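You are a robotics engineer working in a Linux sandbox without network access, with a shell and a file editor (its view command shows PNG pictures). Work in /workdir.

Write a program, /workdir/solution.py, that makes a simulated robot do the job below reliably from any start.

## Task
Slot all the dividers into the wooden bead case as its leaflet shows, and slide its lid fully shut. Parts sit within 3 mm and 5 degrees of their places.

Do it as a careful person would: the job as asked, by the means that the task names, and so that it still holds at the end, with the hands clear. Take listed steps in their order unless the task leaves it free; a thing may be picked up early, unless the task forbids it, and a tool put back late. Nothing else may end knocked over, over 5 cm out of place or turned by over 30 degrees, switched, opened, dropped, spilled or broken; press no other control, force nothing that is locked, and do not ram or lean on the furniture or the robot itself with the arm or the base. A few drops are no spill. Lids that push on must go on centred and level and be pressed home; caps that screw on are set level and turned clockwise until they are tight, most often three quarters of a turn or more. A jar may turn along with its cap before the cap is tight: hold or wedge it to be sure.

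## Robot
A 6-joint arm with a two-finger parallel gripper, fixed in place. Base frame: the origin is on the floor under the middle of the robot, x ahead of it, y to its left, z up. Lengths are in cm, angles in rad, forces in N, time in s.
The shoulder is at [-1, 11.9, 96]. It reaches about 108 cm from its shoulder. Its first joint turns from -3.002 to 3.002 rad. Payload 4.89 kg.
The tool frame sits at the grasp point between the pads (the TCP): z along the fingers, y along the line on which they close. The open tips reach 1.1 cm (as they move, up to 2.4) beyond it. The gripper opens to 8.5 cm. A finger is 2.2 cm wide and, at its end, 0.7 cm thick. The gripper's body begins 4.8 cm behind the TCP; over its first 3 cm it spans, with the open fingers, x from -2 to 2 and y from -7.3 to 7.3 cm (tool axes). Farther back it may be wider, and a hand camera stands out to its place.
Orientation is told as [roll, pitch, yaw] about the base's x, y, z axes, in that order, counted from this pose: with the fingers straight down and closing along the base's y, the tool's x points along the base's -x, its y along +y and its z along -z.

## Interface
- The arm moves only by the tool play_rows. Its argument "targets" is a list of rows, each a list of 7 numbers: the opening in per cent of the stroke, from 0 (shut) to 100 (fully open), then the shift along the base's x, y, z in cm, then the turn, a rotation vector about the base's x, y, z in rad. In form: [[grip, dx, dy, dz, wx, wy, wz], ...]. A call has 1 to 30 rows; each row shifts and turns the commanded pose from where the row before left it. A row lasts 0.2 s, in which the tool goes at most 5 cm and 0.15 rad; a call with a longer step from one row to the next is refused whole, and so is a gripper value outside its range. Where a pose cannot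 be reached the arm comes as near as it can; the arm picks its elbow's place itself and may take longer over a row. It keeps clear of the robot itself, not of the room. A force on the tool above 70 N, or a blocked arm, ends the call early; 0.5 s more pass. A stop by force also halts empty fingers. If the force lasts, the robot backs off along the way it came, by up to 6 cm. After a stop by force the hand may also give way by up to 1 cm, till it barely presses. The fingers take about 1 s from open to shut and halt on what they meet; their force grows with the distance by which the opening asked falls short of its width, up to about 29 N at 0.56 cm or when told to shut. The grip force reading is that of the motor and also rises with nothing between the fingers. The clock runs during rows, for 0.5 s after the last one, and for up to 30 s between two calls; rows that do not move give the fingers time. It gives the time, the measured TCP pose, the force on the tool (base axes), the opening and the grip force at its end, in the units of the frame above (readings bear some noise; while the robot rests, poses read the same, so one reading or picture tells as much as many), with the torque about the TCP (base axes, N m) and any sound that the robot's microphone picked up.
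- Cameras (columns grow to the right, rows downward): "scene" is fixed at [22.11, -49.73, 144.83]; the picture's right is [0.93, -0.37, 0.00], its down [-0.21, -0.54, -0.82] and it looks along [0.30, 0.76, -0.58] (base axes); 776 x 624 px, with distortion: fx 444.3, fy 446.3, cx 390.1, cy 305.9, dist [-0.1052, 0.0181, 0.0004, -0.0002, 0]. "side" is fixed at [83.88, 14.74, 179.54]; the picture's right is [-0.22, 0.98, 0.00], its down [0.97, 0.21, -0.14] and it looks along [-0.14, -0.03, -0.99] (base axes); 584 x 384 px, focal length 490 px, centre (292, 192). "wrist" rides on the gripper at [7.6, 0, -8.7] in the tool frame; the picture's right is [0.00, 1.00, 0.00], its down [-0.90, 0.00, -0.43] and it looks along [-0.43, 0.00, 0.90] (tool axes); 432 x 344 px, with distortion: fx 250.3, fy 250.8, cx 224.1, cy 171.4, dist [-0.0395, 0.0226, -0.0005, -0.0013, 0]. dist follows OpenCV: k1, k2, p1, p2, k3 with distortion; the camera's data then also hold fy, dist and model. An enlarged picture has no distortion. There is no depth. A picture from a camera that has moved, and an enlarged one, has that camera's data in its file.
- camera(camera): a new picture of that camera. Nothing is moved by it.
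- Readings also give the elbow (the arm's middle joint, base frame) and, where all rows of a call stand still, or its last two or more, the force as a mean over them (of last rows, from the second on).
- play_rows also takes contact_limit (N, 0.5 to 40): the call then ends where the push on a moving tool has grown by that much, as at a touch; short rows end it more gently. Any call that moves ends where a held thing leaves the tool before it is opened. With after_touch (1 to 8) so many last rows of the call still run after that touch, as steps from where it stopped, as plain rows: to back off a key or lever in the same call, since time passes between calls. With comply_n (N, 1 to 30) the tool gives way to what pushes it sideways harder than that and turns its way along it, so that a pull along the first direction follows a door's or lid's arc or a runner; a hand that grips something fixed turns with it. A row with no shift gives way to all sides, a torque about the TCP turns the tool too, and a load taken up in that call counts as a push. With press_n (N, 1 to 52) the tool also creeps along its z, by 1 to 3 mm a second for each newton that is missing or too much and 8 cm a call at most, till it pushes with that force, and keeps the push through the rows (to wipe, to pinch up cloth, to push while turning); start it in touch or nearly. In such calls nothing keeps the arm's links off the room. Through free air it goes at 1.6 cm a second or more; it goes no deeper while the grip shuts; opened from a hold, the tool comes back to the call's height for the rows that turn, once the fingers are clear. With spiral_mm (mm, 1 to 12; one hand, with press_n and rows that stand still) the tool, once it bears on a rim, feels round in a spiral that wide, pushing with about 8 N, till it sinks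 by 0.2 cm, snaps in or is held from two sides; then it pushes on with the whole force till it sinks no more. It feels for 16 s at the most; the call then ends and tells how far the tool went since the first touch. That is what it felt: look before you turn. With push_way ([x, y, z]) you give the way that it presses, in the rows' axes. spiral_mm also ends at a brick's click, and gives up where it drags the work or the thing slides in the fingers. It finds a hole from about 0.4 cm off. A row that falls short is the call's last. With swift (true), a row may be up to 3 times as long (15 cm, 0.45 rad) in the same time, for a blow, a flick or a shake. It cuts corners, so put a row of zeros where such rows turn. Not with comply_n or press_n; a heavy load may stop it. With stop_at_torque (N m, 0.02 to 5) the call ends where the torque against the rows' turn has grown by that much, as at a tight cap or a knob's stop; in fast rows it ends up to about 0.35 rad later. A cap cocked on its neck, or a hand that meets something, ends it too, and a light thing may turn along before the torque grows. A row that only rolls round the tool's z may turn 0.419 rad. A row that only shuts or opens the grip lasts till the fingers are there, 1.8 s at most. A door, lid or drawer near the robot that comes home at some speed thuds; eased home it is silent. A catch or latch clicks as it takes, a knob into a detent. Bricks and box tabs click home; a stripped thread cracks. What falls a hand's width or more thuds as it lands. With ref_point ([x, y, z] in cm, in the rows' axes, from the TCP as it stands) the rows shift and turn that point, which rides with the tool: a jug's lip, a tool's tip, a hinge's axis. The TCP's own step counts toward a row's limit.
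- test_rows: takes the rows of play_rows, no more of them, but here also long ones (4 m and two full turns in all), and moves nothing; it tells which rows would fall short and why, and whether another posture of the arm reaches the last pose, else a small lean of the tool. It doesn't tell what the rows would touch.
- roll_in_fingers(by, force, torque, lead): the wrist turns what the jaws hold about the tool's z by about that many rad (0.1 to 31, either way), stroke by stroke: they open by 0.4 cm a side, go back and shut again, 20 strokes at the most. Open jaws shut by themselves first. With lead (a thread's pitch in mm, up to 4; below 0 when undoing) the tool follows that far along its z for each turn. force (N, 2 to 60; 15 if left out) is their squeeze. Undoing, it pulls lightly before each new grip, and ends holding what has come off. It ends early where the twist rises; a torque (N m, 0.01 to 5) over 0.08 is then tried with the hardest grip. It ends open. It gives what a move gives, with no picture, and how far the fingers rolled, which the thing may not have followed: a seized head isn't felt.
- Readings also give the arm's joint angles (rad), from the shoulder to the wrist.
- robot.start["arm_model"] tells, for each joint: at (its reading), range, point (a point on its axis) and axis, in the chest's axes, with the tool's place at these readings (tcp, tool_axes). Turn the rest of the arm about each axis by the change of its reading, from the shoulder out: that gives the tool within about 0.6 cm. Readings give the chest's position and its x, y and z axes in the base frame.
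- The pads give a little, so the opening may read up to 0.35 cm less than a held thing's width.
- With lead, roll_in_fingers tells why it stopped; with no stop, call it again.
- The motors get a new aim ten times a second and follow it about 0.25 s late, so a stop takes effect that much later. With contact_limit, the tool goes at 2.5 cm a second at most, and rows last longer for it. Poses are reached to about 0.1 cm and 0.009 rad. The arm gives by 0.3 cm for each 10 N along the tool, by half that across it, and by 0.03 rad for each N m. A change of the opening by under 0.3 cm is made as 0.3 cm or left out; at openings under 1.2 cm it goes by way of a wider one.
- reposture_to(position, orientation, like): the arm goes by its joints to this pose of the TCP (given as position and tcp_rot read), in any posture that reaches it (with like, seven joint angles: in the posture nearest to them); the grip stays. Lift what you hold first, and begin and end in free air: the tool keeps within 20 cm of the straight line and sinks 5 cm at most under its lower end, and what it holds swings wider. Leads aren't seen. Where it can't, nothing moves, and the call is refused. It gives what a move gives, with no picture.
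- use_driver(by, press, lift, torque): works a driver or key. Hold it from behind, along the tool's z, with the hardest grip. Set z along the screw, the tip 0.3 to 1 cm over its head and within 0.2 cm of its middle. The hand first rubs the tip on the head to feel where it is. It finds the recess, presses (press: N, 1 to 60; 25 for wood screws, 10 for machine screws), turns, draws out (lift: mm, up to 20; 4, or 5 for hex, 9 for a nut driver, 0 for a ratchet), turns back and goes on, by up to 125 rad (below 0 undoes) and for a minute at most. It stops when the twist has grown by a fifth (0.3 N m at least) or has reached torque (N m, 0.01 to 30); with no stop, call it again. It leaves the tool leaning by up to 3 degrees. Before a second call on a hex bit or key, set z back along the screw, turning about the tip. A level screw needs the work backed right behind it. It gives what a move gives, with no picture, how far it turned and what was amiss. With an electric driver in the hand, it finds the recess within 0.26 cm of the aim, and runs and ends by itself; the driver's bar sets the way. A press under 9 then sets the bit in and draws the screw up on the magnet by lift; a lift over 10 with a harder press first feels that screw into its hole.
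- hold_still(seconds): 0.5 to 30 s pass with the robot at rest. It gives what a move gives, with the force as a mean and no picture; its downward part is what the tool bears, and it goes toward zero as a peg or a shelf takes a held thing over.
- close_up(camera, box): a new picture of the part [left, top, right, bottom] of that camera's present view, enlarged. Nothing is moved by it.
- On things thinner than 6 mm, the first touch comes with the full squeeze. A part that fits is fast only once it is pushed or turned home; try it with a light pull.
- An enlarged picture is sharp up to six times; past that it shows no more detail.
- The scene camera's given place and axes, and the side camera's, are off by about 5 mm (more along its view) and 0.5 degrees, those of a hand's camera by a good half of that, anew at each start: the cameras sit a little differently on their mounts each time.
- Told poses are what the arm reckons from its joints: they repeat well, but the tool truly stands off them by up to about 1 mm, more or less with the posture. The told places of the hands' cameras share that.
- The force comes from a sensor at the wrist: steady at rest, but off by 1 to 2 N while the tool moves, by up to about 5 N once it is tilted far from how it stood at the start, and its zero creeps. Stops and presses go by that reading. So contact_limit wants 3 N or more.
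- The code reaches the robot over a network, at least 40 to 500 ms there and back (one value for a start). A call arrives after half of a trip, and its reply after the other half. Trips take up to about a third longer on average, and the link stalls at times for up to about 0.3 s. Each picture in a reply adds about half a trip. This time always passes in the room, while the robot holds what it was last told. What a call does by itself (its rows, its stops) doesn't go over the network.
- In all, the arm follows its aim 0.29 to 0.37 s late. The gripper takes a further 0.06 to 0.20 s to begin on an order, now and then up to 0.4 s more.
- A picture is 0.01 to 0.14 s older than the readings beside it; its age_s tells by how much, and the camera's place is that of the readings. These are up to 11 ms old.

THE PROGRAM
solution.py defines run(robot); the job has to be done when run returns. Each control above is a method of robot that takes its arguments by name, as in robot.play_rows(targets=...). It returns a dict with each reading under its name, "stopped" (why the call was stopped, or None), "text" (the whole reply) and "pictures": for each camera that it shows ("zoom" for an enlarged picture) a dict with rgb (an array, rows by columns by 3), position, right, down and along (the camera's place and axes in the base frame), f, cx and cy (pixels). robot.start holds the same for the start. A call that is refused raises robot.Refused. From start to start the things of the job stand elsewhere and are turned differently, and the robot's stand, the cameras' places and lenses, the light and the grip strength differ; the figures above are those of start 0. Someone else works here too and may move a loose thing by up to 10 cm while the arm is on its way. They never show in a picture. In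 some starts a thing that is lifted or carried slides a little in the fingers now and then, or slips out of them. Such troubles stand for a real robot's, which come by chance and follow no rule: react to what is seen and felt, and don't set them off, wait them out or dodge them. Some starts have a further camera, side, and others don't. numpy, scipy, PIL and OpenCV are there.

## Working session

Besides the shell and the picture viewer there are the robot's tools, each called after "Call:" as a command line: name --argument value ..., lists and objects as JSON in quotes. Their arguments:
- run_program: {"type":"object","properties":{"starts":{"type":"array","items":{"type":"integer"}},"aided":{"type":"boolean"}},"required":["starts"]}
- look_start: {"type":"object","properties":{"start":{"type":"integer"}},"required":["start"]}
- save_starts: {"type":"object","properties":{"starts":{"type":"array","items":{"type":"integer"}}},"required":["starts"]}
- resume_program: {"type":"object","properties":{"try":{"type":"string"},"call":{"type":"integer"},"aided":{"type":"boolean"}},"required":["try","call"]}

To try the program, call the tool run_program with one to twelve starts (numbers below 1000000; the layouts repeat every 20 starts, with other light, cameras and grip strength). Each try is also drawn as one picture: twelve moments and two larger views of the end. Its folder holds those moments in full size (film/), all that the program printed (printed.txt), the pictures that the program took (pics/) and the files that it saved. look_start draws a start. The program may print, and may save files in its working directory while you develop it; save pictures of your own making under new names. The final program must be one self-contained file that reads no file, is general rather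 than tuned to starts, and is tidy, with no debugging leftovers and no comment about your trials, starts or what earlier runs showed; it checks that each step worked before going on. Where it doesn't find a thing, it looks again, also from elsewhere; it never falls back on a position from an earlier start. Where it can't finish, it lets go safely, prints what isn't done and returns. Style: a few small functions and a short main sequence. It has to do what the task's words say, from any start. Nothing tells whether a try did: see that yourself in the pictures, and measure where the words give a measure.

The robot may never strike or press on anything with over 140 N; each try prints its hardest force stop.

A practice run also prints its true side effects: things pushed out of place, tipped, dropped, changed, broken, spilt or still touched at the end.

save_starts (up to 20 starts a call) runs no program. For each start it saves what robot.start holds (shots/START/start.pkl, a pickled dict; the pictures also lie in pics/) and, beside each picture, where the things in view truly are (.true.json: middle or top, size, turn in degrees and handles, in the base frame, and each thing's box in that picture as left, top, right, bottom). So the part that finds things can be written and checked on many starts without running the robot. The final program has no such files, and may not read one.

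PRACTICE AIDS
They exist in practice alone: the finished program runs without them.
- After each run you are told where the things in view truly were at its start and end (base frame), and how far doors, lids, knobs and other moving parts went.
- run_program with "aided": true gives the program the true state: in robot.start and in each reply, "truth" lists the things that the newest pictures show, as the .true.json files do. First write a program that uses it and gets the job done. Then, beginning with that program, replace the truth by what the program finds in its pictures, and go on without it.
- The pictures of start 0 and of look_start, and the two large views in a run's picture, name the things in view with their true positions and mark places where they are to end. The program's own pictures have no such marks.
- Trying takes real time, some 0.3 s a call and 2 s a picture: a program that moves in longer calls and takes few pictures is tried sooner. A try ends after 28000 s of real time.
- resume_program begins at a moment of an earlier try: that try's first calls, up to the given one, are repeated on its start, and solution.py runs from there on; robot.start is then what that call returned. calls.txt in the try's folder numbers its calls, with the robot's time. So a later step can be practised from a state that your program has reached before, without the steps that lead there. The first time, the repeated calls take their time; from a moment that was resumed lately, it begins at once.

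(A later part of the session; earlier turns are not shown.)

```bash
cd /workdir; cat dev/act.py
```

```text
TIP = 2.38            # shut fingertips below the TCP
FLOOR = 0.4           # top of the case's floor
RACK_FLOOR = 0.6
SHEET = 0.3
SLOTS = [(LONG, frame(0, y, FLOOR)) for y in (1.9, -1.9)] + \
        [(SHORT, frame(x, 0, FLOOR, np.pi / 2)) for x in (-5.8, 5.8, -2.9, 2.9, 0)]
HANDLE_ON_LID = frame(0, -4.0, SHEET)
LID_SHUT = frame(0, -0.3, LEDGE)
GRIP = {LONG: frame(1.45, 0, -3.0), SHORT: frame(0.4, 0, -3.0), HANDLE: frame(0, 0, -TIP - 0.3)}
AJAR = 15
STROKE = 8.52
CLEAR = 10.5          # height of the TCP at which a divider passes over the case
REACH = 90.7          # from the first joint, with the fingers straight down at the table


class Trouble(Exception):
    """A step didn't work out."""


def angles(pose):
    return Rotation.from_matrix(pose[:3, :3]).as_euler('xyz')[::-1]


def raised(pose, height):
    return frame(z=height) @ pose


def outward(pose):
    """The level offset of a pose from the arm's first joint."""
    return np.array([pose[0, 3] - 6, pose[1, 3], 0])


def radius(pose):
    return np.linalg.norm(outward(pose))


def turned_like(pose, way):
    """The same place, turned by half a turn if that brings its x nearer to this direction."""
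    return pose if pose[:3, 0] @ way >= 0 else pose @ frame(yaw=np.pi)


class Arm:
    """The robot. A pose of the hand has z up and x away from the camera when the fingers point down."""

    def __init__(self, robot):
        self.robot, self.reading = robot, robot.start
        self.aim = self.hand
        self.opening = AJAR
        self.mount, self.white = np.eye(4), None

    @property
    def hand(self):
        return frame(*self.reading['position'], *self.reading['tcp_rot'][::-1])

    @property
    def holds(self):
        return self.opening == 0 and self.reading['finger_gap'] > 0.15

    def rows(self, goal, step):
        start, end = (np.r_[pose[:3, 3], angles(pose)] for pose in (self.aim, goal))
        azimuth = [np.arctan2(at[1] - 12, at[0] - 6) for at in (start, end)]
        start[3], end[3] = (a + wrap(at[3] - a) for a, at in zip(azimuth, (start, end)))
        count = int(max(np.linalg.norm((end - start)[:3]) / step, np.linalg.norm((end - start)[3:]) / min(0.13, step / 10))) + 1
        poses = [frame(*at) for at in np.linspace(start, end, count + 1)]
        self.aim = goal
        return [[self.opening, *(b[:3, 3] - a[:3, 3]).tolist(), *Rotation.from_matrix(b[:3, :3] @ a[:3, :3].T).as_rotvec().tolist()]
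                for a, b in zip(poses, poses[1:])]

    def move(self, *goals, step=3.5, **options):
        """Go through the goals in straight lines; tells whether nothing stopped the arm."""
        rows = [row for goal in goals for row in self.rows(goal, step)]
        for first in range(0, len(rows), 30):
            self.reading = self.robot.play_rows(targets=rows[first:first + 30], **options)
            if self.reading['stopped'] or 'out of reach' in self.reading['text']:
                self.aim = self.hand
                return False
        return True

    def go(self, *goals, **options):
        if not self.move(*goals, **options):
            raise Trouble(self.reading['stopped'] or 'out of reach')

    def settle(self, goal, **options):
        """Go to the goal and take out what the arm misses it by."""
        self.go(goal, **options)
        for _ in range(4):
            shift = goal[:3, 3] - self.hand[:3, 3]
            turn = wrap(angles(goal) - angles(self.hand))
            shift[:2] *= np.hypot(*shift[:2]) > 0.06
            shift[2] *= abs(shift[2]) > 0.07
            turn *= abs(turn) > 0.0055
            if not (shift.any() or turn.any()):
                return
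            self.go(frame(*(self.aim[:3, 3] + 0.6 * shift), *(angles(self.aim) + 0.6 * turn)))

    def fingers(self, opening):
        self.opening = opening
        self.reading = self.robot.play_rows(targets=[[opening, 0, 0, 0, 0, 0, 0]])
        return self.reading['finger_gap']

    def picture(self):
        return self.robot.camera(camera='wrist')['pictures']['wrist']

    def look(self):
        return View(self.picture(), self.hand, self.white, self.mount)


class Bench:
    """What is known of the table and of the things on it."""

    def __init__(self, arm):
        self.arm = arm
        self.z = self.case = self.rack = self.handle = None
        self.back = np.inf
        self.standing = {LONG: [], SHORT: []}    # poses of the dividers in the rack
        self.seated = []                         # filled slots
        self.misses, self.dice = 0, np.random.default_rng(0)
        self.loose = False                       # the divider that is being fitted has left the rack
        self.held = None                         # pose in the hand of a thing that is held as it should be

    def dividers(self):
        return [(shape, pose) for shape, poses in self.standing.items() for pose in poses] + \
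               [(shape, self.case @ slot) for shape, slot in self.seated]

    def heights(self, points):
        """The level of the table, the case or a known divider at these points."""
        tops = [within(points, self.case, 9.9, 6.6) * np.where(within(points, self.case, 8.8, 5.8), FLOOR, CASE.size[2])]
        tops += [within(points, pose, shape.size[0] / 2, 0.2) * (pose[2, 3] + shape.size[2] - self.z) for shape, pose in self.dividers()]
        return self.z + np.max(tops, axis=0)

    def above(self, at, height, yaw=0.):
        return frame(at[0], at[1], self.z + height, yaw)

    def facing(self, pose):
        """The same place, with the hand's camera on the side away from the leaflet."""
        nearest = min(self.leaflet - pose[:3, 3], key=np.linalg.norm, default=outward(pose)) * (1, 1, 0)
        return turned_like(pose, nearest / (np.linalg.norm(nearest) + 0.1) + 0.5 * outward(pose) / radius(pose))

    def look_from(self, pose):
        self.travel(frame(*outward(pose) * min(0, (REACH - 6) / radius(pose) - 1)) @ pose)
        return self.arm.look()

    def travel(self, goal):
        """Go up, across in front of the leaflet and down to the goal. The hand turns near the case, where there is room."""
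        here = self.arm.aim
        top = max(min(here[2, 3], goal[2, 3]), self.z + CLEAR)
        path = [frame(*pose[:2, 3], top, yaw_of(pose)) for pose in (here, goal)]
        turns = abs(wrap(yaw_of(here) - yaw_of(goal))) > 0.4
        if turns or abs(here[1, 3] - goal[1, 3]) > 12:
            route = [here[:2, 3], *[self.case[:2, 3]] * 2, goal[:2, 3]] if turns and self.case is not None else [here[:2, 3], goal[:2, 3]]
            yaws = np.repeat([yaw_of(here), yaw_of(goal)], len(route) // 2)
            path[1:1] = [frame(min(x, self.back - 15), y, top, yaw) for (x, y), yaw in zip(route, yaws)]
        self.arm.go(*path, goal)

    def survey(self):
        """Look over the table from three places, and map it."""
        arm, shots = self.arm, []
        arm.go(raised(arm.aim, max(0, 100 - arm.aim[2, 3])))
        for y in sorted((-20, 5, 30), reverse=bool(arm.aim[1, 3] > 5)):
            arm.go(frame(48, y, 113, pitch=-0.3))
            shots.append((arm.picture(), arm.hand))
        if arm.white is None:
            arm.white = table_colour(np.vstack([picture['rgb'] for picture, _ in shots]))
        self.views = [View(*shot, arm.white, arm.mount) for shot in shots]
        if self.z is None:
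            self.z = min(np.arange(60, 90, 0.5), key=self.mismatch) - 1.5
        points, table = self.chart(0)
        inside = np.cumsum(opened(table['table'] > 0.5, 5), axis=0) > 0
        self.front = ~inside
        self.wall = inside & (closed(opened(inside & (table['white'] > 0.5), 3), 25))
        self.leaflet = points[self.wall]
        self.back = self.leaflet[:, 0].min(initial=np.inf)

    def mismatch(self, z):
        plans = [view.plan(grid((75, 0), z, 50, 1)) for view in self.views]
        pairs = [(a['table'] > 0, b['table'] > 0, a['seen'] * b['seen'] > 0) for a, b in zip(plans, plans[1:] + plans[:1])]
        return sum(np.sum((a ^ b) & both) for a, b, both in pairs) / (1 + sum(np.sum((a | b) & both) for a, b, both in pairs))

    def chart(self, height):
        points = grid((75, 0), self.z + height, 55, 0.5)
        plans = [view.plan(points) for view in self.views]
        count = np.maximum(sum(plan['seen'] for plan in plans), 1)
        return points, {name: sum(plan[name] for plan in plans) / count for name in plans[0]}


def opened(mask, size):
    return cv2.morphologyEx(mask.astype(np.uint8), cv2.MORPH_OPEN, np.ones((size, size))) > 0


def closed(mask, size):
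    return cv2.morphologyEx(mask.astype(np.uint8), cv2.MORPH_CLOSE, np.ones((size, size))) > 0


def within(points, pose, half_x, half_y):
    local = carry(inv(pose), points)
    return block(half_x, half_y)(local[..., 0], local[..., 1])


LEVEL = (2, 2, 0, 0.1, 0, 0)
HALF_TURN = np.radians(np.arange(0, 180, 4))


def is_case(found):
    return found.share > 0.55 and min(found.counts[:2]) >= 12


def case_candidates(points, plan):
    filling = np.maximum(plan['wood'], np.maximum(plan['teal'], plan['orange']))
    layers = [(plan['wood'] - plan['table'], block(9.6, 6.3, (7.6, 4.3))), (filling - plan['table'], block(8, 5)),
              (plan['table'], block(13, 9.7, (11.4, 8.1)))]
    return [raised(pose, -2) for score, pose in search(points, layers, HALF_TURN, 17)[:3] if score > 1.5]


def calibrate(bench):
    """Find the case, feel the height of its floor, and learn from it how the camera sits on the hand."""
    arm = bench.arm
    bench.survey()
    for pose in case_candidates(*bench.chart(2)):
        found = fit([bench.look_from(bench.above(pose[:2, 3], 25))], CASE, pose, (2, 2, 2, 0.1, 0, 0), (3, 2, 1, 0.4))
        if found.share > 0.4:
            break
    else:
        raise Trouble('the case is not in sight')
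    centre = found.pose[:3, 3]
    arm.opening = 0
    arm.go(frame(*centre[:2], centre[2] + 8))
    if arm.move(frame(*centre[:2], centre[2] + 1.5), step=0.15, contact_limit=3):
        raise Trouble("the case's floor wasn't felt")
    bench.z = arm.hand[2, 3] - TIP - FLOOR
    arm.opening = AJAR
    views = []
    for height, yaw, ahead in ((12, 0, -2), (17, 1.2, 1), (25, 0, 0), (17, -1.2, 1)):
        arm.go(*[bench.above(centre, 8)][:not views], bench.above(centre, height, yaw) @ frame(ahead))
        views.append(arm.look())
    start = bench.above(centre, 0, yaw_of(found.pose))
    best = min((fit(views, CASE, start @ frame(yaw=flip), LEVEL, (1.5, 1, 0.6, 0.3, 0.2), (0.4,) * 3 + (0.008,) * 3)
                for flip in (0, np.pi)), key=lambda found: found.error)
    if best.share < 0.8 or abs(bench.z - centre[2]) > 1.5:
        raise Trouble('the views of the case disagree')
    bench.case, arm.mount = best.pose, best.mount


def track_case(bench, view):
    """Renew the case's pose from a view; tells whether it was near where it had been."""
    found = fit([view], CASE, bench.case, LEVEL, (1, 0.5, 0.2))
    if is_case(found):
        bench.case = found.pose
    return is_case(found)


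def find_case(bench):
    """Look for the case about where it was, from higher up each time."""
    for height, ahead in ((22, 0), (30, -4), (34, -10)):
        view = bench.look_from(bench.above(bench.case[:2, 3] + (ahead, 0), height))
        if track_case(bench, view):
            return
        points = grid(bench.case[:2, 3], bench.z + 2, 30, 0.5)
        for pose in case_candidates(points, view.plan(points)):
            found = fit([view], CASE, turned_like(pose, bench.case[:3, 0]), LEVEL, (2, 1, 0.5, 0.2))
            if is_case(found):
                bench.case = found.pose
                return
    raise Trouble('the case is not in sight')


def find_rack(bench, shape):
    bench.survey()
    points, plan = bench.chart(2)
    colour = plan[shape.material] * ~within(points, bench.case, 12, 9) * ~bench.wall
    bench.rack = raised(search(points, [(colour, block(7, 7)), (colour, block(3, 3))], [0], 7)[0][1], -2)


def upright_dividers(bench, view, shape):
    """Rough poses of the dividers of this kind that the view shows in the rack, the nearest first."""
    length = shape.size[0] / 2
    points = grid(bench.rack[:2, 3], bench.z + RACK_FLOOR + shape.size[2], 24, 0.15)
    colour = view.plan(points)[shape.material] * ~within(points, bench.case, 10.4, 7.1)
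    layers = [(colour, block(length, 0.16)), (-0.5 * colour, block(length + 1, 1.5, (length + 0.2, 1.1)))]
    peaks = search(points, layers, np.radians(np.arange(0, 180, 2)), length + 2)
    return sorted((raised(pose, -shape.size[2]) for score, pose in peaks if score > max(0.25, peaks[0][0] / 2)), key=radius)


def sight_rack(bench, shape):
    """Look at the rack from straight over the nearest divider of this kind."""
    for _ in range(4):
        if bench.rack is None:
            find_rack(bench, shape)
        view = bench.look_from(raised(bench.rack @ frame(2), 25))
        poses = upright_dividers(bench, view, shape)
        if not poses:
            bench.rack = None
            continue
        offset = inv(bench.rack) @ poses[0]
        bench.rack = turned_like(poses[0], bench.rack[:3, 0])
        if abs(offset[0, 3]) < 1.5 and abs(offset[1, 3]) < 7 and abs(offset[1, 0]) < 0.2:
            bench.standing = {kind: poses if kind is shape else upright_dividers(bench, view, kind) for kind in (LONG, SHORT)}
            return
        bench.rack = bench.facing(poses[0])
    bench.standing[shape], bench.loose = [], True
    raise Trouble(f'no {shape.name} is in the rack')


def grasp(arm, shape, pose):
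    """Come down on a thing and shut the fingers; gives its pose in the hand."""
    arm.go(pose @ inv(GRIP[shape]), step=0.5, contact_limit=4)
    if abs(arm.fingers(0) - shape.size[1]) > 0.17 * shape.size[1] + 0.1:
        raise Trouble(f'the fingers missed the {shape.name}')
    return frame(*(inv(arm.hand) @ pose)[:3, 3] * (1, 0, 1))


def take_divider(bench, shape):
    """Take the nearest divider of this kind. Draw the rack closer by it if the farthest is out of reach."""
    arm = bench.arm
    sight_rack(bench, shape)
    pose, farthest = bench.facing(bench.standing[shape][0]), bench.standing[shape][-1]
    arm.opening = AJAR
    bench.travel(raised(pose @ inv(GRIP[shape]), 4.2))
    found = fit([arm.look()], shape, pose, LEVEL, (1.2, 0.6, 0.3, 0.15))
    if found.share < 0.6 or found.counts[0] < 15:
        raise Trouble(f'the {shape.name} has moved')
    arm.go(raised(found.pose @ inv(GRIP[shape]), 3))
    held = grasp(arm, shape, found.pose)
    bench.standing[shape].pop(0)
    bench.loose = True
    beyond = radius(farthest) - REACH
    if beyond > 0.3:
        drag = frame(*arm.aim[:3, 1] * np.clip(-beyond * radius(farthest) / (arm.aim[:3, 1] @ outward(farthest)), -4, 4))
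        arm.go(drag @ arm.aim, step=0.5, contact_limit=8)
        bench.standing = {kind: [drag @ pose for pose in poses] for kind, poses in bench.standing.items()}
    arm.go(raised(arm.aim, 2), step=0.5)
    return held


def find_loose(bench, shape):
    """Look for a divider that lies about: under the hand, then all over the table. Gives the pose of its middle and the views."""
< truncated lines 338-394 >
...ot: max(bench.heights(carry(spot, tip)).max(), pose[2, 3] + 0.2))
    shifts = [frame(*level[:3, :3] @ way) for way in ((3.5, 0, 0), (-3.5, 0, 0), (0, 2, 0), (0, -2, 0))]

    def cost(shift):
        blocked = any(bench.heights(carry(frame(*shift[:3, 3] * part) @ spot, tip)).max() > pose[2, 3] + 0.5 for part in (0.5, 1))
        return 20 * blocked + min((pinch.cost for pinch in pinches(bench, shape, shift @ pose)), default=12) + 8 * bench.dice.random()

    shift = min(shifts, key=cost)
    arm.opening = 0
    bench.travel(raised(spot, TIP + 4))
    arm.move(bench.above(spot[:2, 3], TIP, yaw_of(spot)), step=0.2, contact_limit=3)
    arm.move(shift @ raised(arm.aim, -0.1), step=0.3, contact_limit=10)


def lay_down(bench, shape, offset=0.):
    """Lay what the fingers hold flat on the freest part of the table."""
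    arm = bench.arm
    points, plan = bench.chart(0)
    free = (plan['table'] > 0.5) & ~within(points, bench.case, 10, 7) & (points[..., 0] < bench.back - 4)
    far = np.linalg.norm(points - bench.case[:3, 3], axis=-1)
    layers = [(3 * free, block(shape.size[0] / 2 + 1.5, 3.5)), (free - 0.02 * far, block(12, 7))]
    spot = bench.facing(search(points, layers, HALF_TURN[::3], 14)[0][1]) @ frame(-offset)
    roll = 0.6 * (arm.reading['finger_gap'] < 0.6)
    bench.travel(raised(spot, 7) @ frame(roll=roll))
    arm.move(raised(arm.aim, -6), step=0.3, contact_limit=3)
    arm.go(raised(arm.aim, roll))
    arm.fingers((arm.reading['finger_gap'] + 1.2) / STROKE * 100)
    arm.go(arm.aim @ frame(z=4), step=1)


def stand_up(bench, side):
    """Turn a divider that is held by its edges into one held by its faces: with the fingers pointing slightly upward and
    loosened, it tips over onto the lower pad. The edge on that side of the hand becomes its top."""
    arm = bench.arm
    place = bench.above((min(bench.back - 4, 80), bench.case[1, 3]), 26)
    place = place @ frame(yaw=np.arctan2(*outward(place)[1::-1]) - side * np.pi / 2)
    bench.travel(place)
    arm.go(place @ frame(roll=side * 1.75))
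    arm.fingers(38)
    arm.fingers(0)
    arm.go(place)


def pick_up(bench, shape):
    """Pick up a loose divider; gives its pose in the hand. If it can't be held upright, it is laid where that is easier."""
    arm = bench.arm
    pose, views = find_loose(bench, shape)
    ways = pinches(bench, shape, pose)
    if not ways or bench.misses % 3 == 2:
        bench.misses += bool(ways)
        nudge(bench, shape, pose)
        raise Trouble(f'the {shape.name} lies out of grasp')
    pinch = min(ways, key=lambda pinch: pinch.cost + 8 * bench.dice.random() * (bench.misses > 0))
    bench.misses += 1
    arm.opening = pinch.opening
    bench.travel(raised(pinch.hand, max(2, bench.z + TIP + 4.7 - pinch.hand[2, 3])))
    arm.move(raised(pinch.hand, -0.3), step=0.2, contact_limit=3)
    gap = arm.fingers(0) if arm.hand[2, 3] < pinch.hand[2, 3] + 0.7 else 0
    held = inv(arm.hand) @ pose
    if not (0.15 < gap < 0.45 or 1.5 < gap < 2.95):
        arm.fingers(pinch.opening)
        raise Trouble(f'the fingers missed the {shape.name}')
    arm.go(raised(arm.aim, 2), step=0.5)
    bench.misses = 0
    if gap > 2.7 and abs(held[0, 3]) < 0.6 and abs(held[1, 2]) > 0.97:
        upper, lower = (notch_contrast(views, shape, pose, heights) for heights in ((0.5, 1), (-0.5, -1)))
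        stand_up(bench, -np.sign(held[1, 2] * (upper - lower + 1e-9)) * (1 if shape is LONG else -1))
        held = frame(held[0, 3], 0, -0.5)
    if arm.holds and arm.reading['finger_gap'] < 0.45 and abs(held[0, 3]) < 1.6:
        return frame(held[0, 3], 0, held[2, 3] - shape.size[2] / 2)
    if arm.holds:
        lay_down(bench, shape, held[0, 3])
    raise Trouble(f"the {shape.name} isn't held upright")


def in_hand(arm, view, shape, held):
    """The held divider's pose in the hand, as the view shows it."""
    if not arm.holds:
        raise Trouble(f'the {shape.name} has slipped out of the fingers')
    return inv(view.hand) @ fit([view], shape, view.hand @ held, (0.5, 0.1, 0, 0.01, 0, 0), (0.6, 0.3, 0.15)).pose


def line_up(bench, shape, held, place):
    """Bring the held divider to a pose in the case's frame, by what the camera shows of both."""
    arm = bench.arm
    for _ in range(4):
        view = arm.look()
        held = in_hand(arm, view, shape, held)
        if not track_case(bench, view):
            raise Trouble('the case has moved')
        goal = bench.case @ place @ inv(held)
        if np.linalg.norm(goal[:3, 3] - view.hand[:3, 3]) < 0.5:
            arm.settle(goal, step=1)
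            return held
        arm.go(goal, step=1, contact_limit=6)
    raise Trouble(f"the {shape.name} doesn't come to rest over its place")


def true_up(bench, shape, slot, held):
    """Press the divider level on the rim, across a corner of the case, and so feel how deep it hangs in the fingers.
    If it has slid, take it anew there."""
    arm = bench.arm
    rests = [frame(side * 9.45, 6.3, CASE.size[2], -side * np.pi / 4) @ frame(y=-0.39 * shape.size[0]) for side in (1, -1)]
    rest = max((bench.facing(bench.case @ pose) for pose in rests), key=lambda pose: pose[:3, 0] @ (bench.case @ slot)[:3, 0])
    arm.go(raised(rest @ inv(held), 2.6))
    if arm.move(raised(arm.aim, -3.6), step=0.4, contact_limit=12):
        raise Trouble(f'the {shape.name} has slipped out of the fingers')
    pose = arm.hand @ held
    held = inv(arm.hand) @ frame(*pose[:2, 3], rest[2, 3], yaw_of(pose), 0, angles(pose)[2])
    if np.linalg.norm((held - GRIP[shape])[:3, 3]) > 0.6:
        pose = arm.hand @ in_hand(arm, arm.look(), shape, held)
        arm.fingers(AJAR)
        held = grasp(arm, shape, frame(*pose[:3, 3], yaw_of(pose)))
    arm.go(raised(arm.aim, 1), step=1)
    return held


def check_notches(bench, shape, held):
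    """The long dividers go in with their notches up, the short ones with their notches down."""
    view = bench.arm.look()
    near = shape._replace(notches=[x for x in shape.notches if -7 < x + held[0, 3] < -1])
    if (notch_contrast([view], near, view.hand @ in_hand(bench.arm, view, shape, held), [shape.size[2] - 0.1]) > 0.2) != (shape is LONG):
        bench.held = None
        raise Trouble(f'the {shape.name} is upside down')


def slot_in(bench, shape, slot):
    """A long divider goes down between the walls askew, where it has play, and is straightened on top of its slots."""
    arm = bench.arm
    slot = inv(bench.case) @ bench.facing(bench.case @ slot)
    bench.travel(raised(bench.case @ slot @ inv(GRIP[shape]), 7))
    if not track_case(bench, arm.look()):
        find_case(bench)
        raise Trouble('the case has moved')
    held = bench.held = true_up(bench, shape, slot, bench.held)
    check_notches(bench, shape, held)
    side = np.sign((inv(bench.case @ slot) @ arm.aim)[1, 0])

    def at(height, skew=0.):
        return raised(slot, height - FLOOR) @ frame(yaw=side * skew)

    def hand_at(*where):
        return bench.case @ at(*where) @ inv(held)

    skew = 0.25 * (shape is LONG)
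    arm.go(hand_at(5.2, skew))
    held = line_up(bench, shape, held, at(4.8, skew))
    if shape is LONG:
        arm.go(hand_at(3.7, skew), hand_at(3.7, 0.14), step=0.25, contact_limit=4)
        arm.move(raised(arm.aim, -0.9), step=0.1, contact_limit=3.5)
        height = (inv(bench.case) @ arm.hand @ held)[2, 3]
        arm.go(hand_at(height), step=0.25)
        held = line_up(bench, shape, held, at(height))
    arm.move(raised(arm.aim, (hand_at(-0.2) - arm.hand)[2, 3]), step=0.2, contact_limit=6)
    short = (arm.hand - hand_at(FLOOR))[2, 3]
    if short > 0.6:
        raise Trouble(f'the {shape.name} stopped {short:.1f} cm above the floor')
    arm.fingers(AJAR)
    arm.go(raised(arm.aim, 3.5), step=1)


def press_home(bench, shape, slot):
    """Press on the slot's divider with a fingertip; tells how far its top stands above its place."""
    arm = bench.arm
    top = bench.facing(bench.case @ slot) @ frame(0.7 * (shape is LONG), 0.35, shape.size[2] + TIP)
    arm.opening = 0
    arm.go(frame(*top[:2, 3], arm.aim[2, 3], yaw_of(top)))
    arm.fingers(0)
    arm.move(raised(top, -0.5), step=0.2, contact_limit=6)
    proud = arm.hand[2, 3] - top[2, 3]
    arm.go(raised(arm.aim, 1))
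    arm.opening = AJAR
    return proud


def fill_slot(bench, shape, slot):
    arm = bench.arm
    if arm.holds and bench.held is None:
        lay_down(bench, shape)
    if not arm.holds:
        bench.held = None
        bench.held = pick_up(bench, shape) if bench.loose else take_divider(bench, shape)
    slot_in(bench, shape, slot)
    if abs(press_home(bench, shape, slot)) > 0.25:
        raise Trouble(f"the {shape.name} isn't seated")
    bench.seated.append((shape, slot))
    bench.loose = False


def lid_candidates(points, plan):
    at = (0, 4.0)
    layers = [(plan['wood'], block(2.3, 0.6)), (plan['table'], block(5, 3.6, (3.6, 2.2))),
              (plan['haze'], block(8.8, 5.7, at=at)), (-plan['haze'], block(12, 8.9, (10, 6.9), at))]
    return [pose for score, pose in search(points, layers, np.radians(np.arange(0, 360, 5)), 18)[:3] if score > 1.3]


def find_handle(bench):
    arm = bench.arm
    for rough in lid_candidates(*bench.chart(1)):
        view = bench.look_from(bench.above(rough[:2, 3], 24))
        points = grid(rough[:2, 3], bench.z + 1.2, 24, 0.3)
        for pose in lid_candidates(points, view.plan(points))[:1]:
            found = fit([view], HANDLE, raised(pose, SHEET - 1.2), LEVEL, (0.8, 0.5, 0.2))
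            if found.share > 0.5:
                return found.pose
    raise Trouble('the lid is not in sight')


def make_room(bench, lid):
    """If the lid couldn't be held in front of the case, drag the case as little as is needed."""
    arm = bench.arm
    points, plan = bench.chart(0)
    taken = ~(plan['table'] > 0.1) & ~within(points, bench.case, 14, 11)
    tall = points[bench.wall | opened(taken & ~bench.front & ~within(points, bench.rack, 16, 16) & ~within(points, lid, 12, 9), 5)]
    low = points[bench.wall | opened(taken, 3) | within(points, lid, 9.4, 6.3)]

    def fits(move):
        goal = moved(move)
        return not within(tall, goal @ frame(y=-13), 12, 8.5).any() and \
            not any(within(low, moved(move * part), 10.4, 7.1).any() for part in (0.25, 0.5, 0.75, 1) if move.any())

    def moved(move):
        return frame(*(bench.case[:3, 3] + (*move[:2], 0)), yaw_of(bench.case) + move[2])

    moves = np.mgrid[-16:8.1:2, -12:12.1:2, -2:2.1:0.25].reshape(3, -1).T
    move = next((move for move in sorted(moves, key=lambda move: np.linalg.norm(move * (1, 1, 10))) if fits(move)), None)
    if move is None:
        raise Trouble('there is no room for the lid in front of the case')
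    if move.any():
        goal = moved(move)
        find_case(bench)
        middle = bench.facing(bench.case @ SLOTS[-1][1])
        bench.travel(raised(middle @ inv(GRIP[SHORT]), 3))
        grasp(arm, SHORT, middle)
        arm.go(goal @ inv(bench.case) @ arm.aim, step=0.5, contact_limit=12)
        bench.case = goal
        arm.fingers(AJAR)
        arm.go(raised(arm.aim, 3.5), step=1)
        find_case(bench)


def take_lid(bench):
    """Make room in front of the case and lift the lid by its handle; gives the handle's pose in the hand."""
    arm = bench.arm
    find_case(bench)
    bench.survey()
    handle = find_handle(bench)
    make_room(bench, handle @ inv(HANDLE_ON_LID))

    def strain(flip):
        poses = [pose @ flip for pose in (handle, bench.case, bench.case @ frame(y=-16))]
        return max(abs(wrap(yaw_of(pose) - np.arctan2(*outward(pose)[1::-1]))) for pose in poses)

    flip = min((np.eye(4), frame(yaw=np.pi)), key=strain)
    arm.opening = 30
    bench.travel(raised(handle @ flip @ inv(GRIP[HANDLE]), 6) @ frame(2))
    found = fit([arm.look()], HANDLE, handle, LEVEL, (0.6, 0.3, 0.15))
    if found.share < 0.5 or found.counts[0] < 10:
        raise Trouble('the lid has moved')
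    arm.go(raised(found.pose @ flip @ inv(GRIP[HANDLE]), 2))
    held = grasp(arm, HANDLE, found.pose @ flip) @ flip
    arm.go(raised(arm.aim, 2), step=0.5)
    return held


def slide_lid(bench, held):
    arm = bench.arm

    def hand_at(depth, height, nose=0., skew=0.):
        """The hand's pose with the lid's leading edge that far past the case's front and over the ledge."""
        lid = frame(0, depth - 6.6, LEDGE + height, roll=-nose) @ frame(y=-6.3, yaw=skew)
        return bench.case @ lid @ HANDLE_ON_LID @ inv(held)

    bench.travel(hand_at(10.5, 11))
    if not track_case(bench, arm.look()):
        raise Trouble('the case has moved')
    rest = hand_at(11.5, CASE.size[2] - LEDGE, skew=0.25)
    arm.go(raised(rest, 2))
    if arm.move(raised(rest, -1), step=0.4, contact_limit=10):
        raise Trouble('the lid has slipped out of the fingers')
    pose = arm.hand @ held
    held = inv(arm.hand) @ frame(*pose[:2, 3], bench.z + CASE.size[2] + SHEET, yaw_of(pose))
    print('DEPTH', held[2, 3].round(2))
    view = arm.look()
    fit([view], HANDLE, view.hand @ held, (0.5, 0, 0, 0, 0, 0), (0.6, 0.3, 0.15))
    arm.go(raised(arm.aim, 2), hand_at(0.5, 2.8, 0.03))
    arm.look()
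    arm.settle(hand_at(0.5, 0.5, 0.03), step=1, contact_limit=5)
    arm.go(hand_at(0.5, -0.08, 0.03), step=0.2, contact_limit=5)
    arm.go(hand_at(2.0, -0.05, 0.03), step=0.2, contact_limit=5)
    arm.go(hand_at(3.0, 0.03), step=0.2, contact_limit=5)
    arm.look()
    arm.go(hand_at(6, 0.03), step=0.5, contact_limit=5)
    arm.look()
    play = (arm.fingers(22) - 1.4) / 2
    arm.move(hand_at(12.6 + play + 0.4, 0.1), step=0.4, contact_limit=8)
    handle = arm.hand @ held @ frame(y=-play)
    arm.go(frame(*-bench.case[:3, 1] * play) @ arm.aim)
    arm.go(raised(arm.aim, 4), step=1)
    find_case(bench)
    found = fit([arm.look()], HANDLE, bench.case @ LID_SHUT @ HANDLE_ON_LID, LEVEL, (0.6, 0.3, 0.15))
    print('LEFT', (inv(bench.case) @ handle)[:3, 3].round(2), (inv(bench.case) @ found.pose)[:3, 3].round(2))


def shut_lid(bench):
    for _ in range(3):
        try:
            held = take_lid(bench)
            break
        except Trouble:
            pass
    slide_lid(bench, held)


def back_off(bench):
    """Rise clear of the things on the table, with the fingers pointing down."""
    arm = bench.arm
    arm.aim = arm.hand
    height = arm.aim[2, 3] if bench.z is None else max(arm.aim[2, 3], bench.z + CLEAR)
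    arm.move(frame(*arm.aim[:2, 3], height, yaw_of(arm.aim)), step=1)


def persist(bench, tries, step, *arguments):
    """Try a step until it has worked."""
    for left in reversed(range(tries)):
        try:
            return step(bench, *arguments)
        except (Trouble, bench.arm.robot.Refused):
            back_off(bench)
            if not left:
                raise


def run(robot):
    bench = Bench(Arm(robot))
    persist(bench, 3, calibrate)
    for shape, slot in SLOTS:
        persist(bench, 14, fill_slot, shape, slot)
    shut_lid(bench)
```

```bash
cd /workdir; cat dev/log.py dev/inj.py dev/build.sh dev/sum.sh dev/t5.py
```

```text
# ---- development instrumentation ----
import functools, traceback, pickle
_LOG = open('log.txt', 'w'); _print = print; _NOTES = []; _S = dict(drop=0, n=0, stray=0); _INJECT = {}
_rng = np.random.default_rng()
def print(*a):
    _print(*a, file=_LOG, flush=True)
class _Spy:
    def __init__(s, r): s.r = r; s.start = r.start; s.Refused = r.Refused; s.n = 0; s.last = r.start; s.truth = []; _S['spy'] = s
    def __getattr__(s, name):
        def call(**kw):
            s.n += 1
            if name == 'play_rows' and _S['drop']:
                j = min(_S['drop'], len(kw['targets'])); _S['drop'] = 0
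                rows = [list(r) for r in kw['targets'][:j]]
                for r in rows[-3:]: r[0] = _S.get('open', 12)
                s.r.play_rows(targets=rows); s.n += 1
                r = dict(s.r.play_rows(targets=[[0, 0, 0, 0, 0, 0, 0]])); r['stopped'] = f'INJECTED in row {j}: the held thing left the tool'
            else: r = getattr(s.r, name)(**kw)
            if 'position' in r:
                s.last = r
                extra = [l for l in r['text'].split('\n') if not l.startswith(('t:', 'position', 'tcp_rot', 'ft_', 'wrist_t', 'finger_', 'grasp_', 'joint', 'elbow', 'chest', 'mean force', 'stopped in row'))]
                print(f"  {s.n} t{r['t']} n{len(kw.get('targets', []))}", r['position'], r['tcp_rot'], 'F', r['ft_force'], 'gap', r['finger_gap'], (r['stopped'] or '')[:50], *extra)
            else:
                msg = ''; s.truth = r.get('truth', [])
                for t in s.truth:
                    k = t['name']
                    if k in ('long divider', 'short divider', 'sliding lid'):
                        h = frame(*s.last['position'], *s.last['tcp_rot'][::-1]); loc = carry(inv(h), t['centre'])
                        if np.linalg.norm(loc) < 7 and s.last['finger_gap'] < 1.5 and (abs(loc[1]) < 0.7 or 'lid' in k): msg += f" HELD {k} {loc.round(2).tolist()} yaw {t['yaw']} tilt {t['tilt']}"
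                    if k == 'wooden bead case': msg += f" CASE {t['centre'][:2]} {t['yaw']} {t['tilt']}"
                print(f'  {s.n} {name}', msg)
            return r
        return call
def _p(T): return f'{T[:3,3].round(2).tolist()} {np.degrees(angles(T)).round(1).tolist()}'
_fit = fit
def fit(views, shape, pose, slack, *a, **k):
    f = _fit(views, shape, pose, slack, *a, **k)
    d = inv(pose) @ f.pose
    print(f'    fit {shape.name} {_p(f.pose)} d {_p(d)} share {f.share:.2f} n {f.counts.astype(int).tolist()} err {f.error:.3f}' + (f' mount {_p(f.mount)}' if len(views) > 2 else ''))
    return f
_search = search
def search(*a, **k):
    r = _search(*a, **k); print('    search', [(round(float(s), 2), p[:2, 3].round(1).tolist(), round(np.degrees(yaw_of(p)))) for s, p in r[:3]]); return r
_locate = locate
def locate(views, shape, known, rough, table):
    r = _locate(views, shape, known, rough, table); _S['stray'] += 1
    ts = [t for t in _S['spy'].truth if shape.name in t['name']]
    t = min(ts, key=lambda t: np.linalg.norm(np.array(t['centre']) - r[:3, 3]), default=None)
    print('LOCATE', _S['stray'], shape.name, _p(r), 'TRUE', t and (t['centre'], t['yaw'], t['tilt']))
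    pickle.dump(dict(views=[vars(v) for v in views], shape=shape.name, known=known, rough=rough, table=table, pose=r, truth=_S['spy'].truth, case=_S['bench'].case, dividers=[(s.name, p) for s, p in _S['bench'].dividers()]), open(f"stray{_S['stray']:02d}.pkl", 'wb'))
    return r
_nc = notch_contrast
def notch_contrast(views, shape, pose, heights):
    r = _nc(views, shape, pose, heights); print('NOTCH', shape.name, heights, round(r, 2)); return r
def _trace(name):
    f = globals()[name]
    def g(*a, **k):
        if isinstance(a[0], Bench): _S['bench'] = a[0]
        print('>', name, *[x.name for x in a if hasattr(x, 'tint')])
        try: r = f(*a, **k)
        except Trouble as e:
            if not hasattr(e, 'told'): e.told = 1; print('! TROUBLE in', name, e); _NOTES.append(str(e)[:60])
            raise
        if isinstance(r, np.ndarray) and r.shape == (4, 4): print('<', name, _p(r))
        if isinstance(r, float): print('<', name, round(r, 2))
        if name in _INJECT and _rng.random() < _INJECT[name]:
            _S['drop'] = int(_rng.integers(4, 17)); _S['open'] = 26 if name == 'take_lid' else 12
            if name == 'take_lid': _INJECT[name] *= 0.7
        return r
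    globals()[name] = g
for _n in ('true_up sight_rack fill_slot press_home find_handle calibrate find_case find_rack take_divider slot_in shut_lid take_lid slide_lid enter_lid push_lid make_room stand_up lay_down nudge pick_up find_loose let_go').split():
    if _n in globals(): _trace(_n)
_run = run
def run(robot):
    try: _run(_Spy(robot))
    except Trouble as e: _print('ENDED', e); print('ENDED', e)
    except Exception: print(traceback.format_exc()); _print(traceback.format_exc()[-300:])
    else: _print('FINISHED'); print('FINISHED')
    _print(len(_NOTES), 'troubles')
_INJECT['take_divider'] = 1.0
#!/bin/bash
cd /workdir; if [ "$1" = clean ]; then cat dev/vis.py dev/act.py > solution.py; else cat dev/vis.py dev/act.py dev/log.py $1 > solution.py; fi; python3 -m py_compile solution.py
#!/bin/bash
for d in "$@"; do echo "== $d"; grep -E "^(LOCATE|NOTCH|! TROUBLE|> (stand_up|lay_down|nudge|take_divider|take_lid)|< press_home|ENDED|FINISHED|Trace|Not)" $d/log.txt | sed -E 's/ ?(long|short) divider//g; s/! TROUBLE in/!/; s/NOTCH \(0.5, 1\)/U/; s/NOTCH \(-0.5, -1\)/L/; s/NOTCH \[[0-9.]*\]/top/; s/; the comm.*//; s/the held thing left the tool/LEFT/' | awk '/^LOCATE|take_divider|take_lid/{printf "\n"} {printf "%s | ", $0}' | cut -c1-${W:-260}; echo; done
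import sys,glob,pickle,time
src=open('dev/vis.py').read()
def get(src):
    g={}; exec(src,g); return g
def load(f,g):
    d=pickle.load(open(f,'rb')); vs=[]
    for v in d['views']:
        o=g['View'].__new__(g['View']); o.__dict__.update(v); vs.append(o)
    d['views']=vs; d['shape']={'long divider':g['LONG'],'short divider':g['SHORT'],'lid':g['HANDLE']}[d['shape']]
    return d
def draw(d,pose,g,k=2):
    import numpy as np,cv2
    from itertools import product
    out=[]
    for v in d['views']:
        im=np.clip(v.rgb*np.array([1.0,1.25,1.05]),0,255).astype(np.uint8)
        c=v.pixels(pose[:3,3][None])[0]
        im=cv2.resize(im,None,fx=k,fy=k,interpolation=cv2.INTER_CUBIC)
        box=np.array(list(product((-.5,.5),repeat=3)))*d['shape'].size
        cv2.polylines(im,[cv2.convexHull((v.pixels(g['carry'](pose,box))*k).astype(np.int32))],True,(255,255,0))
        x,y=int(np.clip(c[0]*k,110*k,322*k)),int(np.clip(c[1]*k,110*k,234*k))
        out.append(im[y-110*k:y+110*k,x-110*k:x+110*k])
    return np.hstack(out)
if __name__=='__main__':
    import numpy as np
    files=[f for s,ns in ((60,(1,2,3,7,8)),(62,(1,2,3)),(64,(1,2,3,5)),(65,(1,2,3,7,13))) for f in [f'runs/017_start{s}/stray{n:02d}.pkl' for n in ns]]
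    for name,s in (('base',src),('grow',src.replace("- 0.5) * size\n","- 0.5) * size * (1 + 0.08 / size)\n")),('neg1',src.replace("-0.7) * shown","-1) * shown")),('thr',src.replace("[shape.material] > 0.15","[shape.material] > 0.25"))):
        g=get(s); row=[]; t0=time.time()
        for f in files:
            d=load(f,g); p=g['locate'](d['views'],d['shape'],d['known'],d['rough'],d['table'])
            t=min([t for t in d['truth'] if t['name']==d['shape'].name],key=lambda t:np.linalg.norm(t['centre']-p[:3,3]))
            row.append(p[2,3]-d['table']-(t['centre'][2]-74))
        print(name,np.round(row,2),round((time.time()-t0)/len(files),2))
```

```bash
cd /workdir; grep -n "def find_loose" dev/act.py; sed -n '/^def find_loose/,/^def lay_down/p' dev/act.py
```

```text
336:def find_loose(bench, shape):
def find_loose(bench, shape):
    """Look for a divider that lies about: under the hand, then all over the table. Gives the pose of its middle and the views."""
    arm = bench.arm
    view = bench.look_from(bench.above((min(arm.aim[0, 3], bench.back - 4), arm.aim[1, 3]), 25))
    if not track_case(bench, view):
        bench.survey()
    known = [pose for kind, pose in bench.dividers() if kind is shape]

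    def sighted(views, points):
        colour = np.mean([view.sample(view.evidence(shape, known), points).clip(0) for view in views], axis=0)
        colour *= points[..., 0] < bench.back + 10 * (points[..., 1] > bench.leaflet[:, 1].max(initial=-99))
        score, pose = search(points, [(colour, block(shape.size[0] / 2, width)) for width in (0.3, 1.4)], HALF_TURN, 10)[0]
        return bench.facing(pose) if score > 0.4 else None

    rough = sighted([view], grid(view.hand[:2, 3], bench.z + 1.5, 30, 0.3))
    if rough is None:
        bench.survey()
        rough = sighted(bench.views, grid((75, 0), bench.z + 1.5, 55, 0.4))
    if rough is None:
        bench.loose = False
        raise Trouble(f'a {shape.name} is lost')
    views = look_around(bench, rough)
    return bench.facing(locate(views, shape, known, rough, bench.z)), views


def look_around(bench, pose):
    """Views of a thing from both of its sides and from above."""
    places = [bench.above(pose[:2, 3], 21, yaw_of(pose)) @ frame(2, side) for side in (-10, 10, 0)]
    return [bench.look_from(frame(min(0, bench.back - 3 - place[0, 3])) @ place) for place in places]


Pinch = namedtuple('Pinch', 'cost hand opening')


def pinches(bench, shape, pose):
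    """Ways to pinch a loose divider from above that are clear of the case and the other dividers. The nearer to its middle
    and the deeper, the better."""
    yaw, pitch, roll = angles(pose)
    half = shape.size[2] / 2
    across, up = (half * abs(f(roll)) + 0.15 * abs(g(roll)) for f, g in ((np.sin, np.cos), (np.cos, np.sin)))
    opening = 2 * across + 1
    footprint = np.mgrid[-1.2:1.21:0.2, -1:1.01:0.05, -TIP:-TIP:1j].reshape(3, -1).T * (1, opening / 2 + 0.8, 1)
    found = []
    for x, spare in product(np.arange(1 - shape.size[0] // 2, shape.size[0] // 2, 0.5), (0.6, 1.4) if abs(roll) < 0.6 else (0,)):
        for x in ([x] if abs(x) < shape.size[0] // 2 - 1 else [x, x + np.sign(x)]):
            hand = frame(*pose[:3, 3], yaw, pitch) @ frame(x, 0, TIP - up + spare)
            tips = carry(hand, footprint)
            if np.all(bench.heights(tips) < np.maximum(tips[:, 2] + 0.45, bench.z + 0.1)) and radius(hand) < REACH + 1:
                found.append(Pinch(abs(x) + spare, hand, opening / STROKE * 100))
    return found


def nudge(bench, shape, pose):
    """Put the fingertips on a divider that can't be pinched, and draw it to where it can."""
    arm = bench.arm
    level = frame(*pose[:3, 3], yaw_of(pose))
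    tip = np.mgrid[-1.2:1.21:0.2, -0.9:0.91:0.15, :1].reshape(3, -1).T
    spots = [level @ frame(x, y) for y in (0, -0.4, 0.4, -0.8, 0.8) for x in (0, -1.5, 1.5, -3, 3)]
    spot = min(spots, key=lambda spot: max(bench.heights(carry(spot, tip)).max(), pose[2, 3] + 0.2))
    shifts = [frame(*level[:3, :3] @ way) for way in ((3.5, 0, 0), (-3.5, 0, 0), (0, 2, 0), (0, -2, 0))]

    def cost(shift):
        blocked = any(bench.heights(carry(frame(*shift[:3, 3] * part) @ spot, tip)).max() > pose[2, 3] + 0.5 for part in (0.5, 1))
        return 20 * blocked + min((pinch.cost for pinch in pinches(bench, shape, shift @ pose)), default=12) + 8 * bench.dice.random()

    shift = min(shifts, key=cost)
    arm.opening = 0
    bench.travel(raised(spot, TIP + 4))
    arm.move(bench.above(spot[:2, 3], TIP, yaw_of(spot)), step=0.2, contact_limit=3)
    arm.move(shift @ raised(arm.aim, -0.1), step=0.3, contact_limit=10)


def lay_down(bench, shape, offset=0.):
```

View /workdir/start0/pics/000_scene.png

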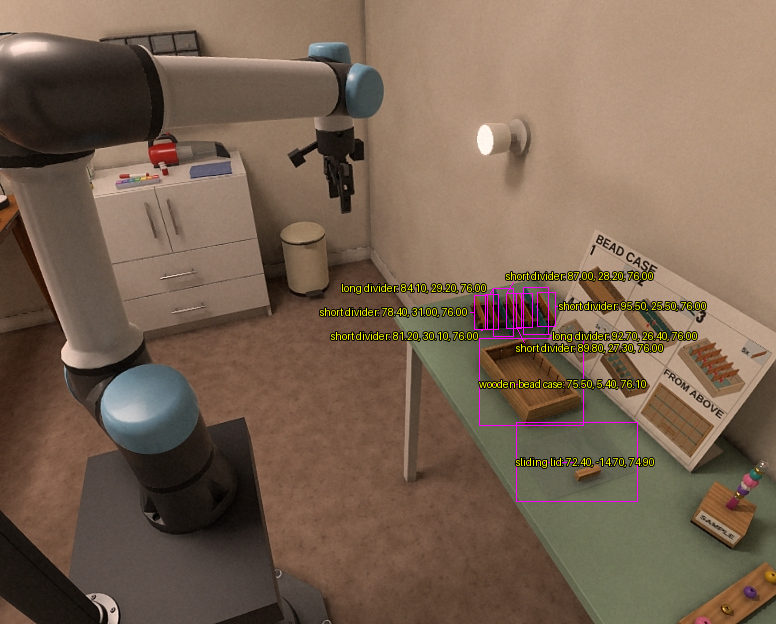

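```bash
cd /workdir; ls runs; cat dev/mont.py dev/top.py; ls shots | head -30; cat shots/3/pics/*scene*.true.json | head -c 3000
```

```text
002_start6
003_start6
004_start6
005_start1
006_start2
007_start20
007_start21
007_start23
007_start24
007_start25
007_start27
007_start28
007_start29
007_start32
007_start33
007_start37
007_start39
008_start37
009_start37
009_start40
009_start41
009_start43
009_start44
009_start46
010_start37
010_start40
010_start41
010_start43
010_start44
010_start46
011_start40
011_start43
011_start44
011_start45
011_start47
011_start48
011_start50
011_start53
012_start46
012_start59
013_start46
013_start51
014_start46
015_start46
016_start46
016_start51
016_start55
017_start60
017_start62
017_start64
017_start65
import sys
from PIL import Image
out=sys.argv[1]; c=int(sys.argv[2]); sc=float(sys.argv[3])
ims=[Image.open(f).convert('RGB') for f in sys.argv[4:]]
ims=[i.resize((int(i.width*sc),int(i.height*sc)),Image.LANCZOS) for i in ims]
W=max(i.width for i in ims);H=max(i.height for i in ims)
M=Image.new('RGB',(W*c,H*((len(ims)+c-1)//c)))
for k,i in enumerate(ims): M.paste(i,(k%c*W,k//c*H))
M.save(out)
import pickle,sys,json,numpy as np,cv2
sys.path.insert(0,'dev')
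from base import project
tiles=[]
for s in range(20):
    st=pickle.load(open(f'shots/{s}/start.pkl','rb'))
    pic=st['pictures']['scene']
    sc=3
    xs=np.arange(120,35,-1/sc); ys=np.arange(65,-65,-1/sc)
    P=np.stack(np.broadcast_arrays(xs[:,None],ys[None],74.),-1)
    uv=project(pic,P.reshape(-1,3)).reshape(*P.shape[:2],2).astype(np.float32)
    im=cv2.remap(np.ascontiguousarray(pic['rgb']),uv[...,0],uv[...,1],cv2.INTER_LINEAR)
    for x in range(40,121,10): cv2.line(im,(0,int((120-x)*sc)),(8,int((120-x)*sc)),(255,255,0)); cv2.putText(im,str(x),(9,int((120-x)*sc)+4),0,0.3,(255,255,0))
    for y in range(-60,61,20): cv2.putText(im,str(y),(int((65-y)*sc)-8,im.shape[0]-3),0,0.3,(255,255,0))
    cv2.putText(im,str(s),(40,20),0,0.7,(255,0,0),2)
    tiles.append(im)
M=np.vstack([np.hstack(tiles[i:i+4]) for i in range(0,20,4)])
cv2.imwrite('/tmp/top.png',M[...,::-1]); print(M.shape)
0
1
10
11
12
13
14
15
16
17
18
19
2
3
4
5
6
7
8
9
{"time_s": 0.0, "things": [{"name": "wooden bead case", "centre": [73.9, -2.0, 76.1], "size": [19.8, 13.2, 4.2], "yaw": 93.0, "tilt": 0, "foot_top_z": [74.0, 78.2], "box": [378, 274, 479, 347]}, {"name": "long divider", "centre": [61.2, 32.1, 76.0], "size": [17.9, 0.3, 2.8], "yaw": -81.0, "tilt": 0, "foot_top_z": [74.6, 77.4], "box": [284, 381, 370, 456]}, {"name": "long divider", "centre": [70.1, 33.4, 76.0], "size": [17.9, 0.3, 2.8], "yaw": -81.0, "tilt": 0, "foot_top_z": [74.6, 77.4], "box": [252, 358, 337, 424]}, {"name": "short divider", "centre": [55.3, 31.2, 76.0], "size": [11.9, 0.3, 2.8], "yaw": -81.0, "tilt": 0, "foot_top_z": [74.6, 77.4], "box": [324, 410, 383, 467]}, {"name": "short divider", "centre": [58.3, 31.6, 76.0], "size": [11.9, 0.3, 2.8], "yaw": -81.0, "tilt": 0, "foot_top_z": [74.6, 77.4], "box": [312, 400, 369, 455]}, {"name":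 "short divider", "centre": [64.2, 32.5, 76.0], "size": [11.9, 0.3, 2.8], "yaw": -81.0, "tilt": 0, "foot_top_z": [74.6, 77.4], "box": [289, 381, 347, 433]}, {"name": "short divider", "centre": [67.2, 33.0, 76.0], "size": [11.9, 0.3, 2.8], "yaw": -81.0, "tilt": 0, "foot_top_z": [74.6, 77.4], "box": [278, 373, 336, 423]}, {"name": "short divider", "centre": [73.1, 33.8, 76.0], "size": [11.9, 0.3, 2.8], "yaw": -81.0, "tilt": 0, "foot_top_z": [74.6, 77.4], "box": [259, 358, 316, 404]}, {"name": "sliding lid", "centre": [56.9, -16.1, 74.9], "size": [18.8, 12.6, 1.9], "yaw": 100.0, "tilt": 0, "foot_top_z": [74.0, 75.9], "box": [480, 296, 564, 360]}, {"name": "case leaflet", "centre": [89.1, 10.0, 88.9], "size": [42.0, 10.5, 29.8], "yaw": -90.0, "tilt": 0, "foot_top_z": [74.0, 103.8], "box": [235, 161, 427, 350]}, {"name": "divider rack", "centre": [64.2, 32.5, 74.8], "size": [10.0, 20.8, 1.6], "yaw": -81.0, "tilt": 0, "foot_top_z": [74.0, 75.6], "box": [266, 369, 384, 470]}]}
```

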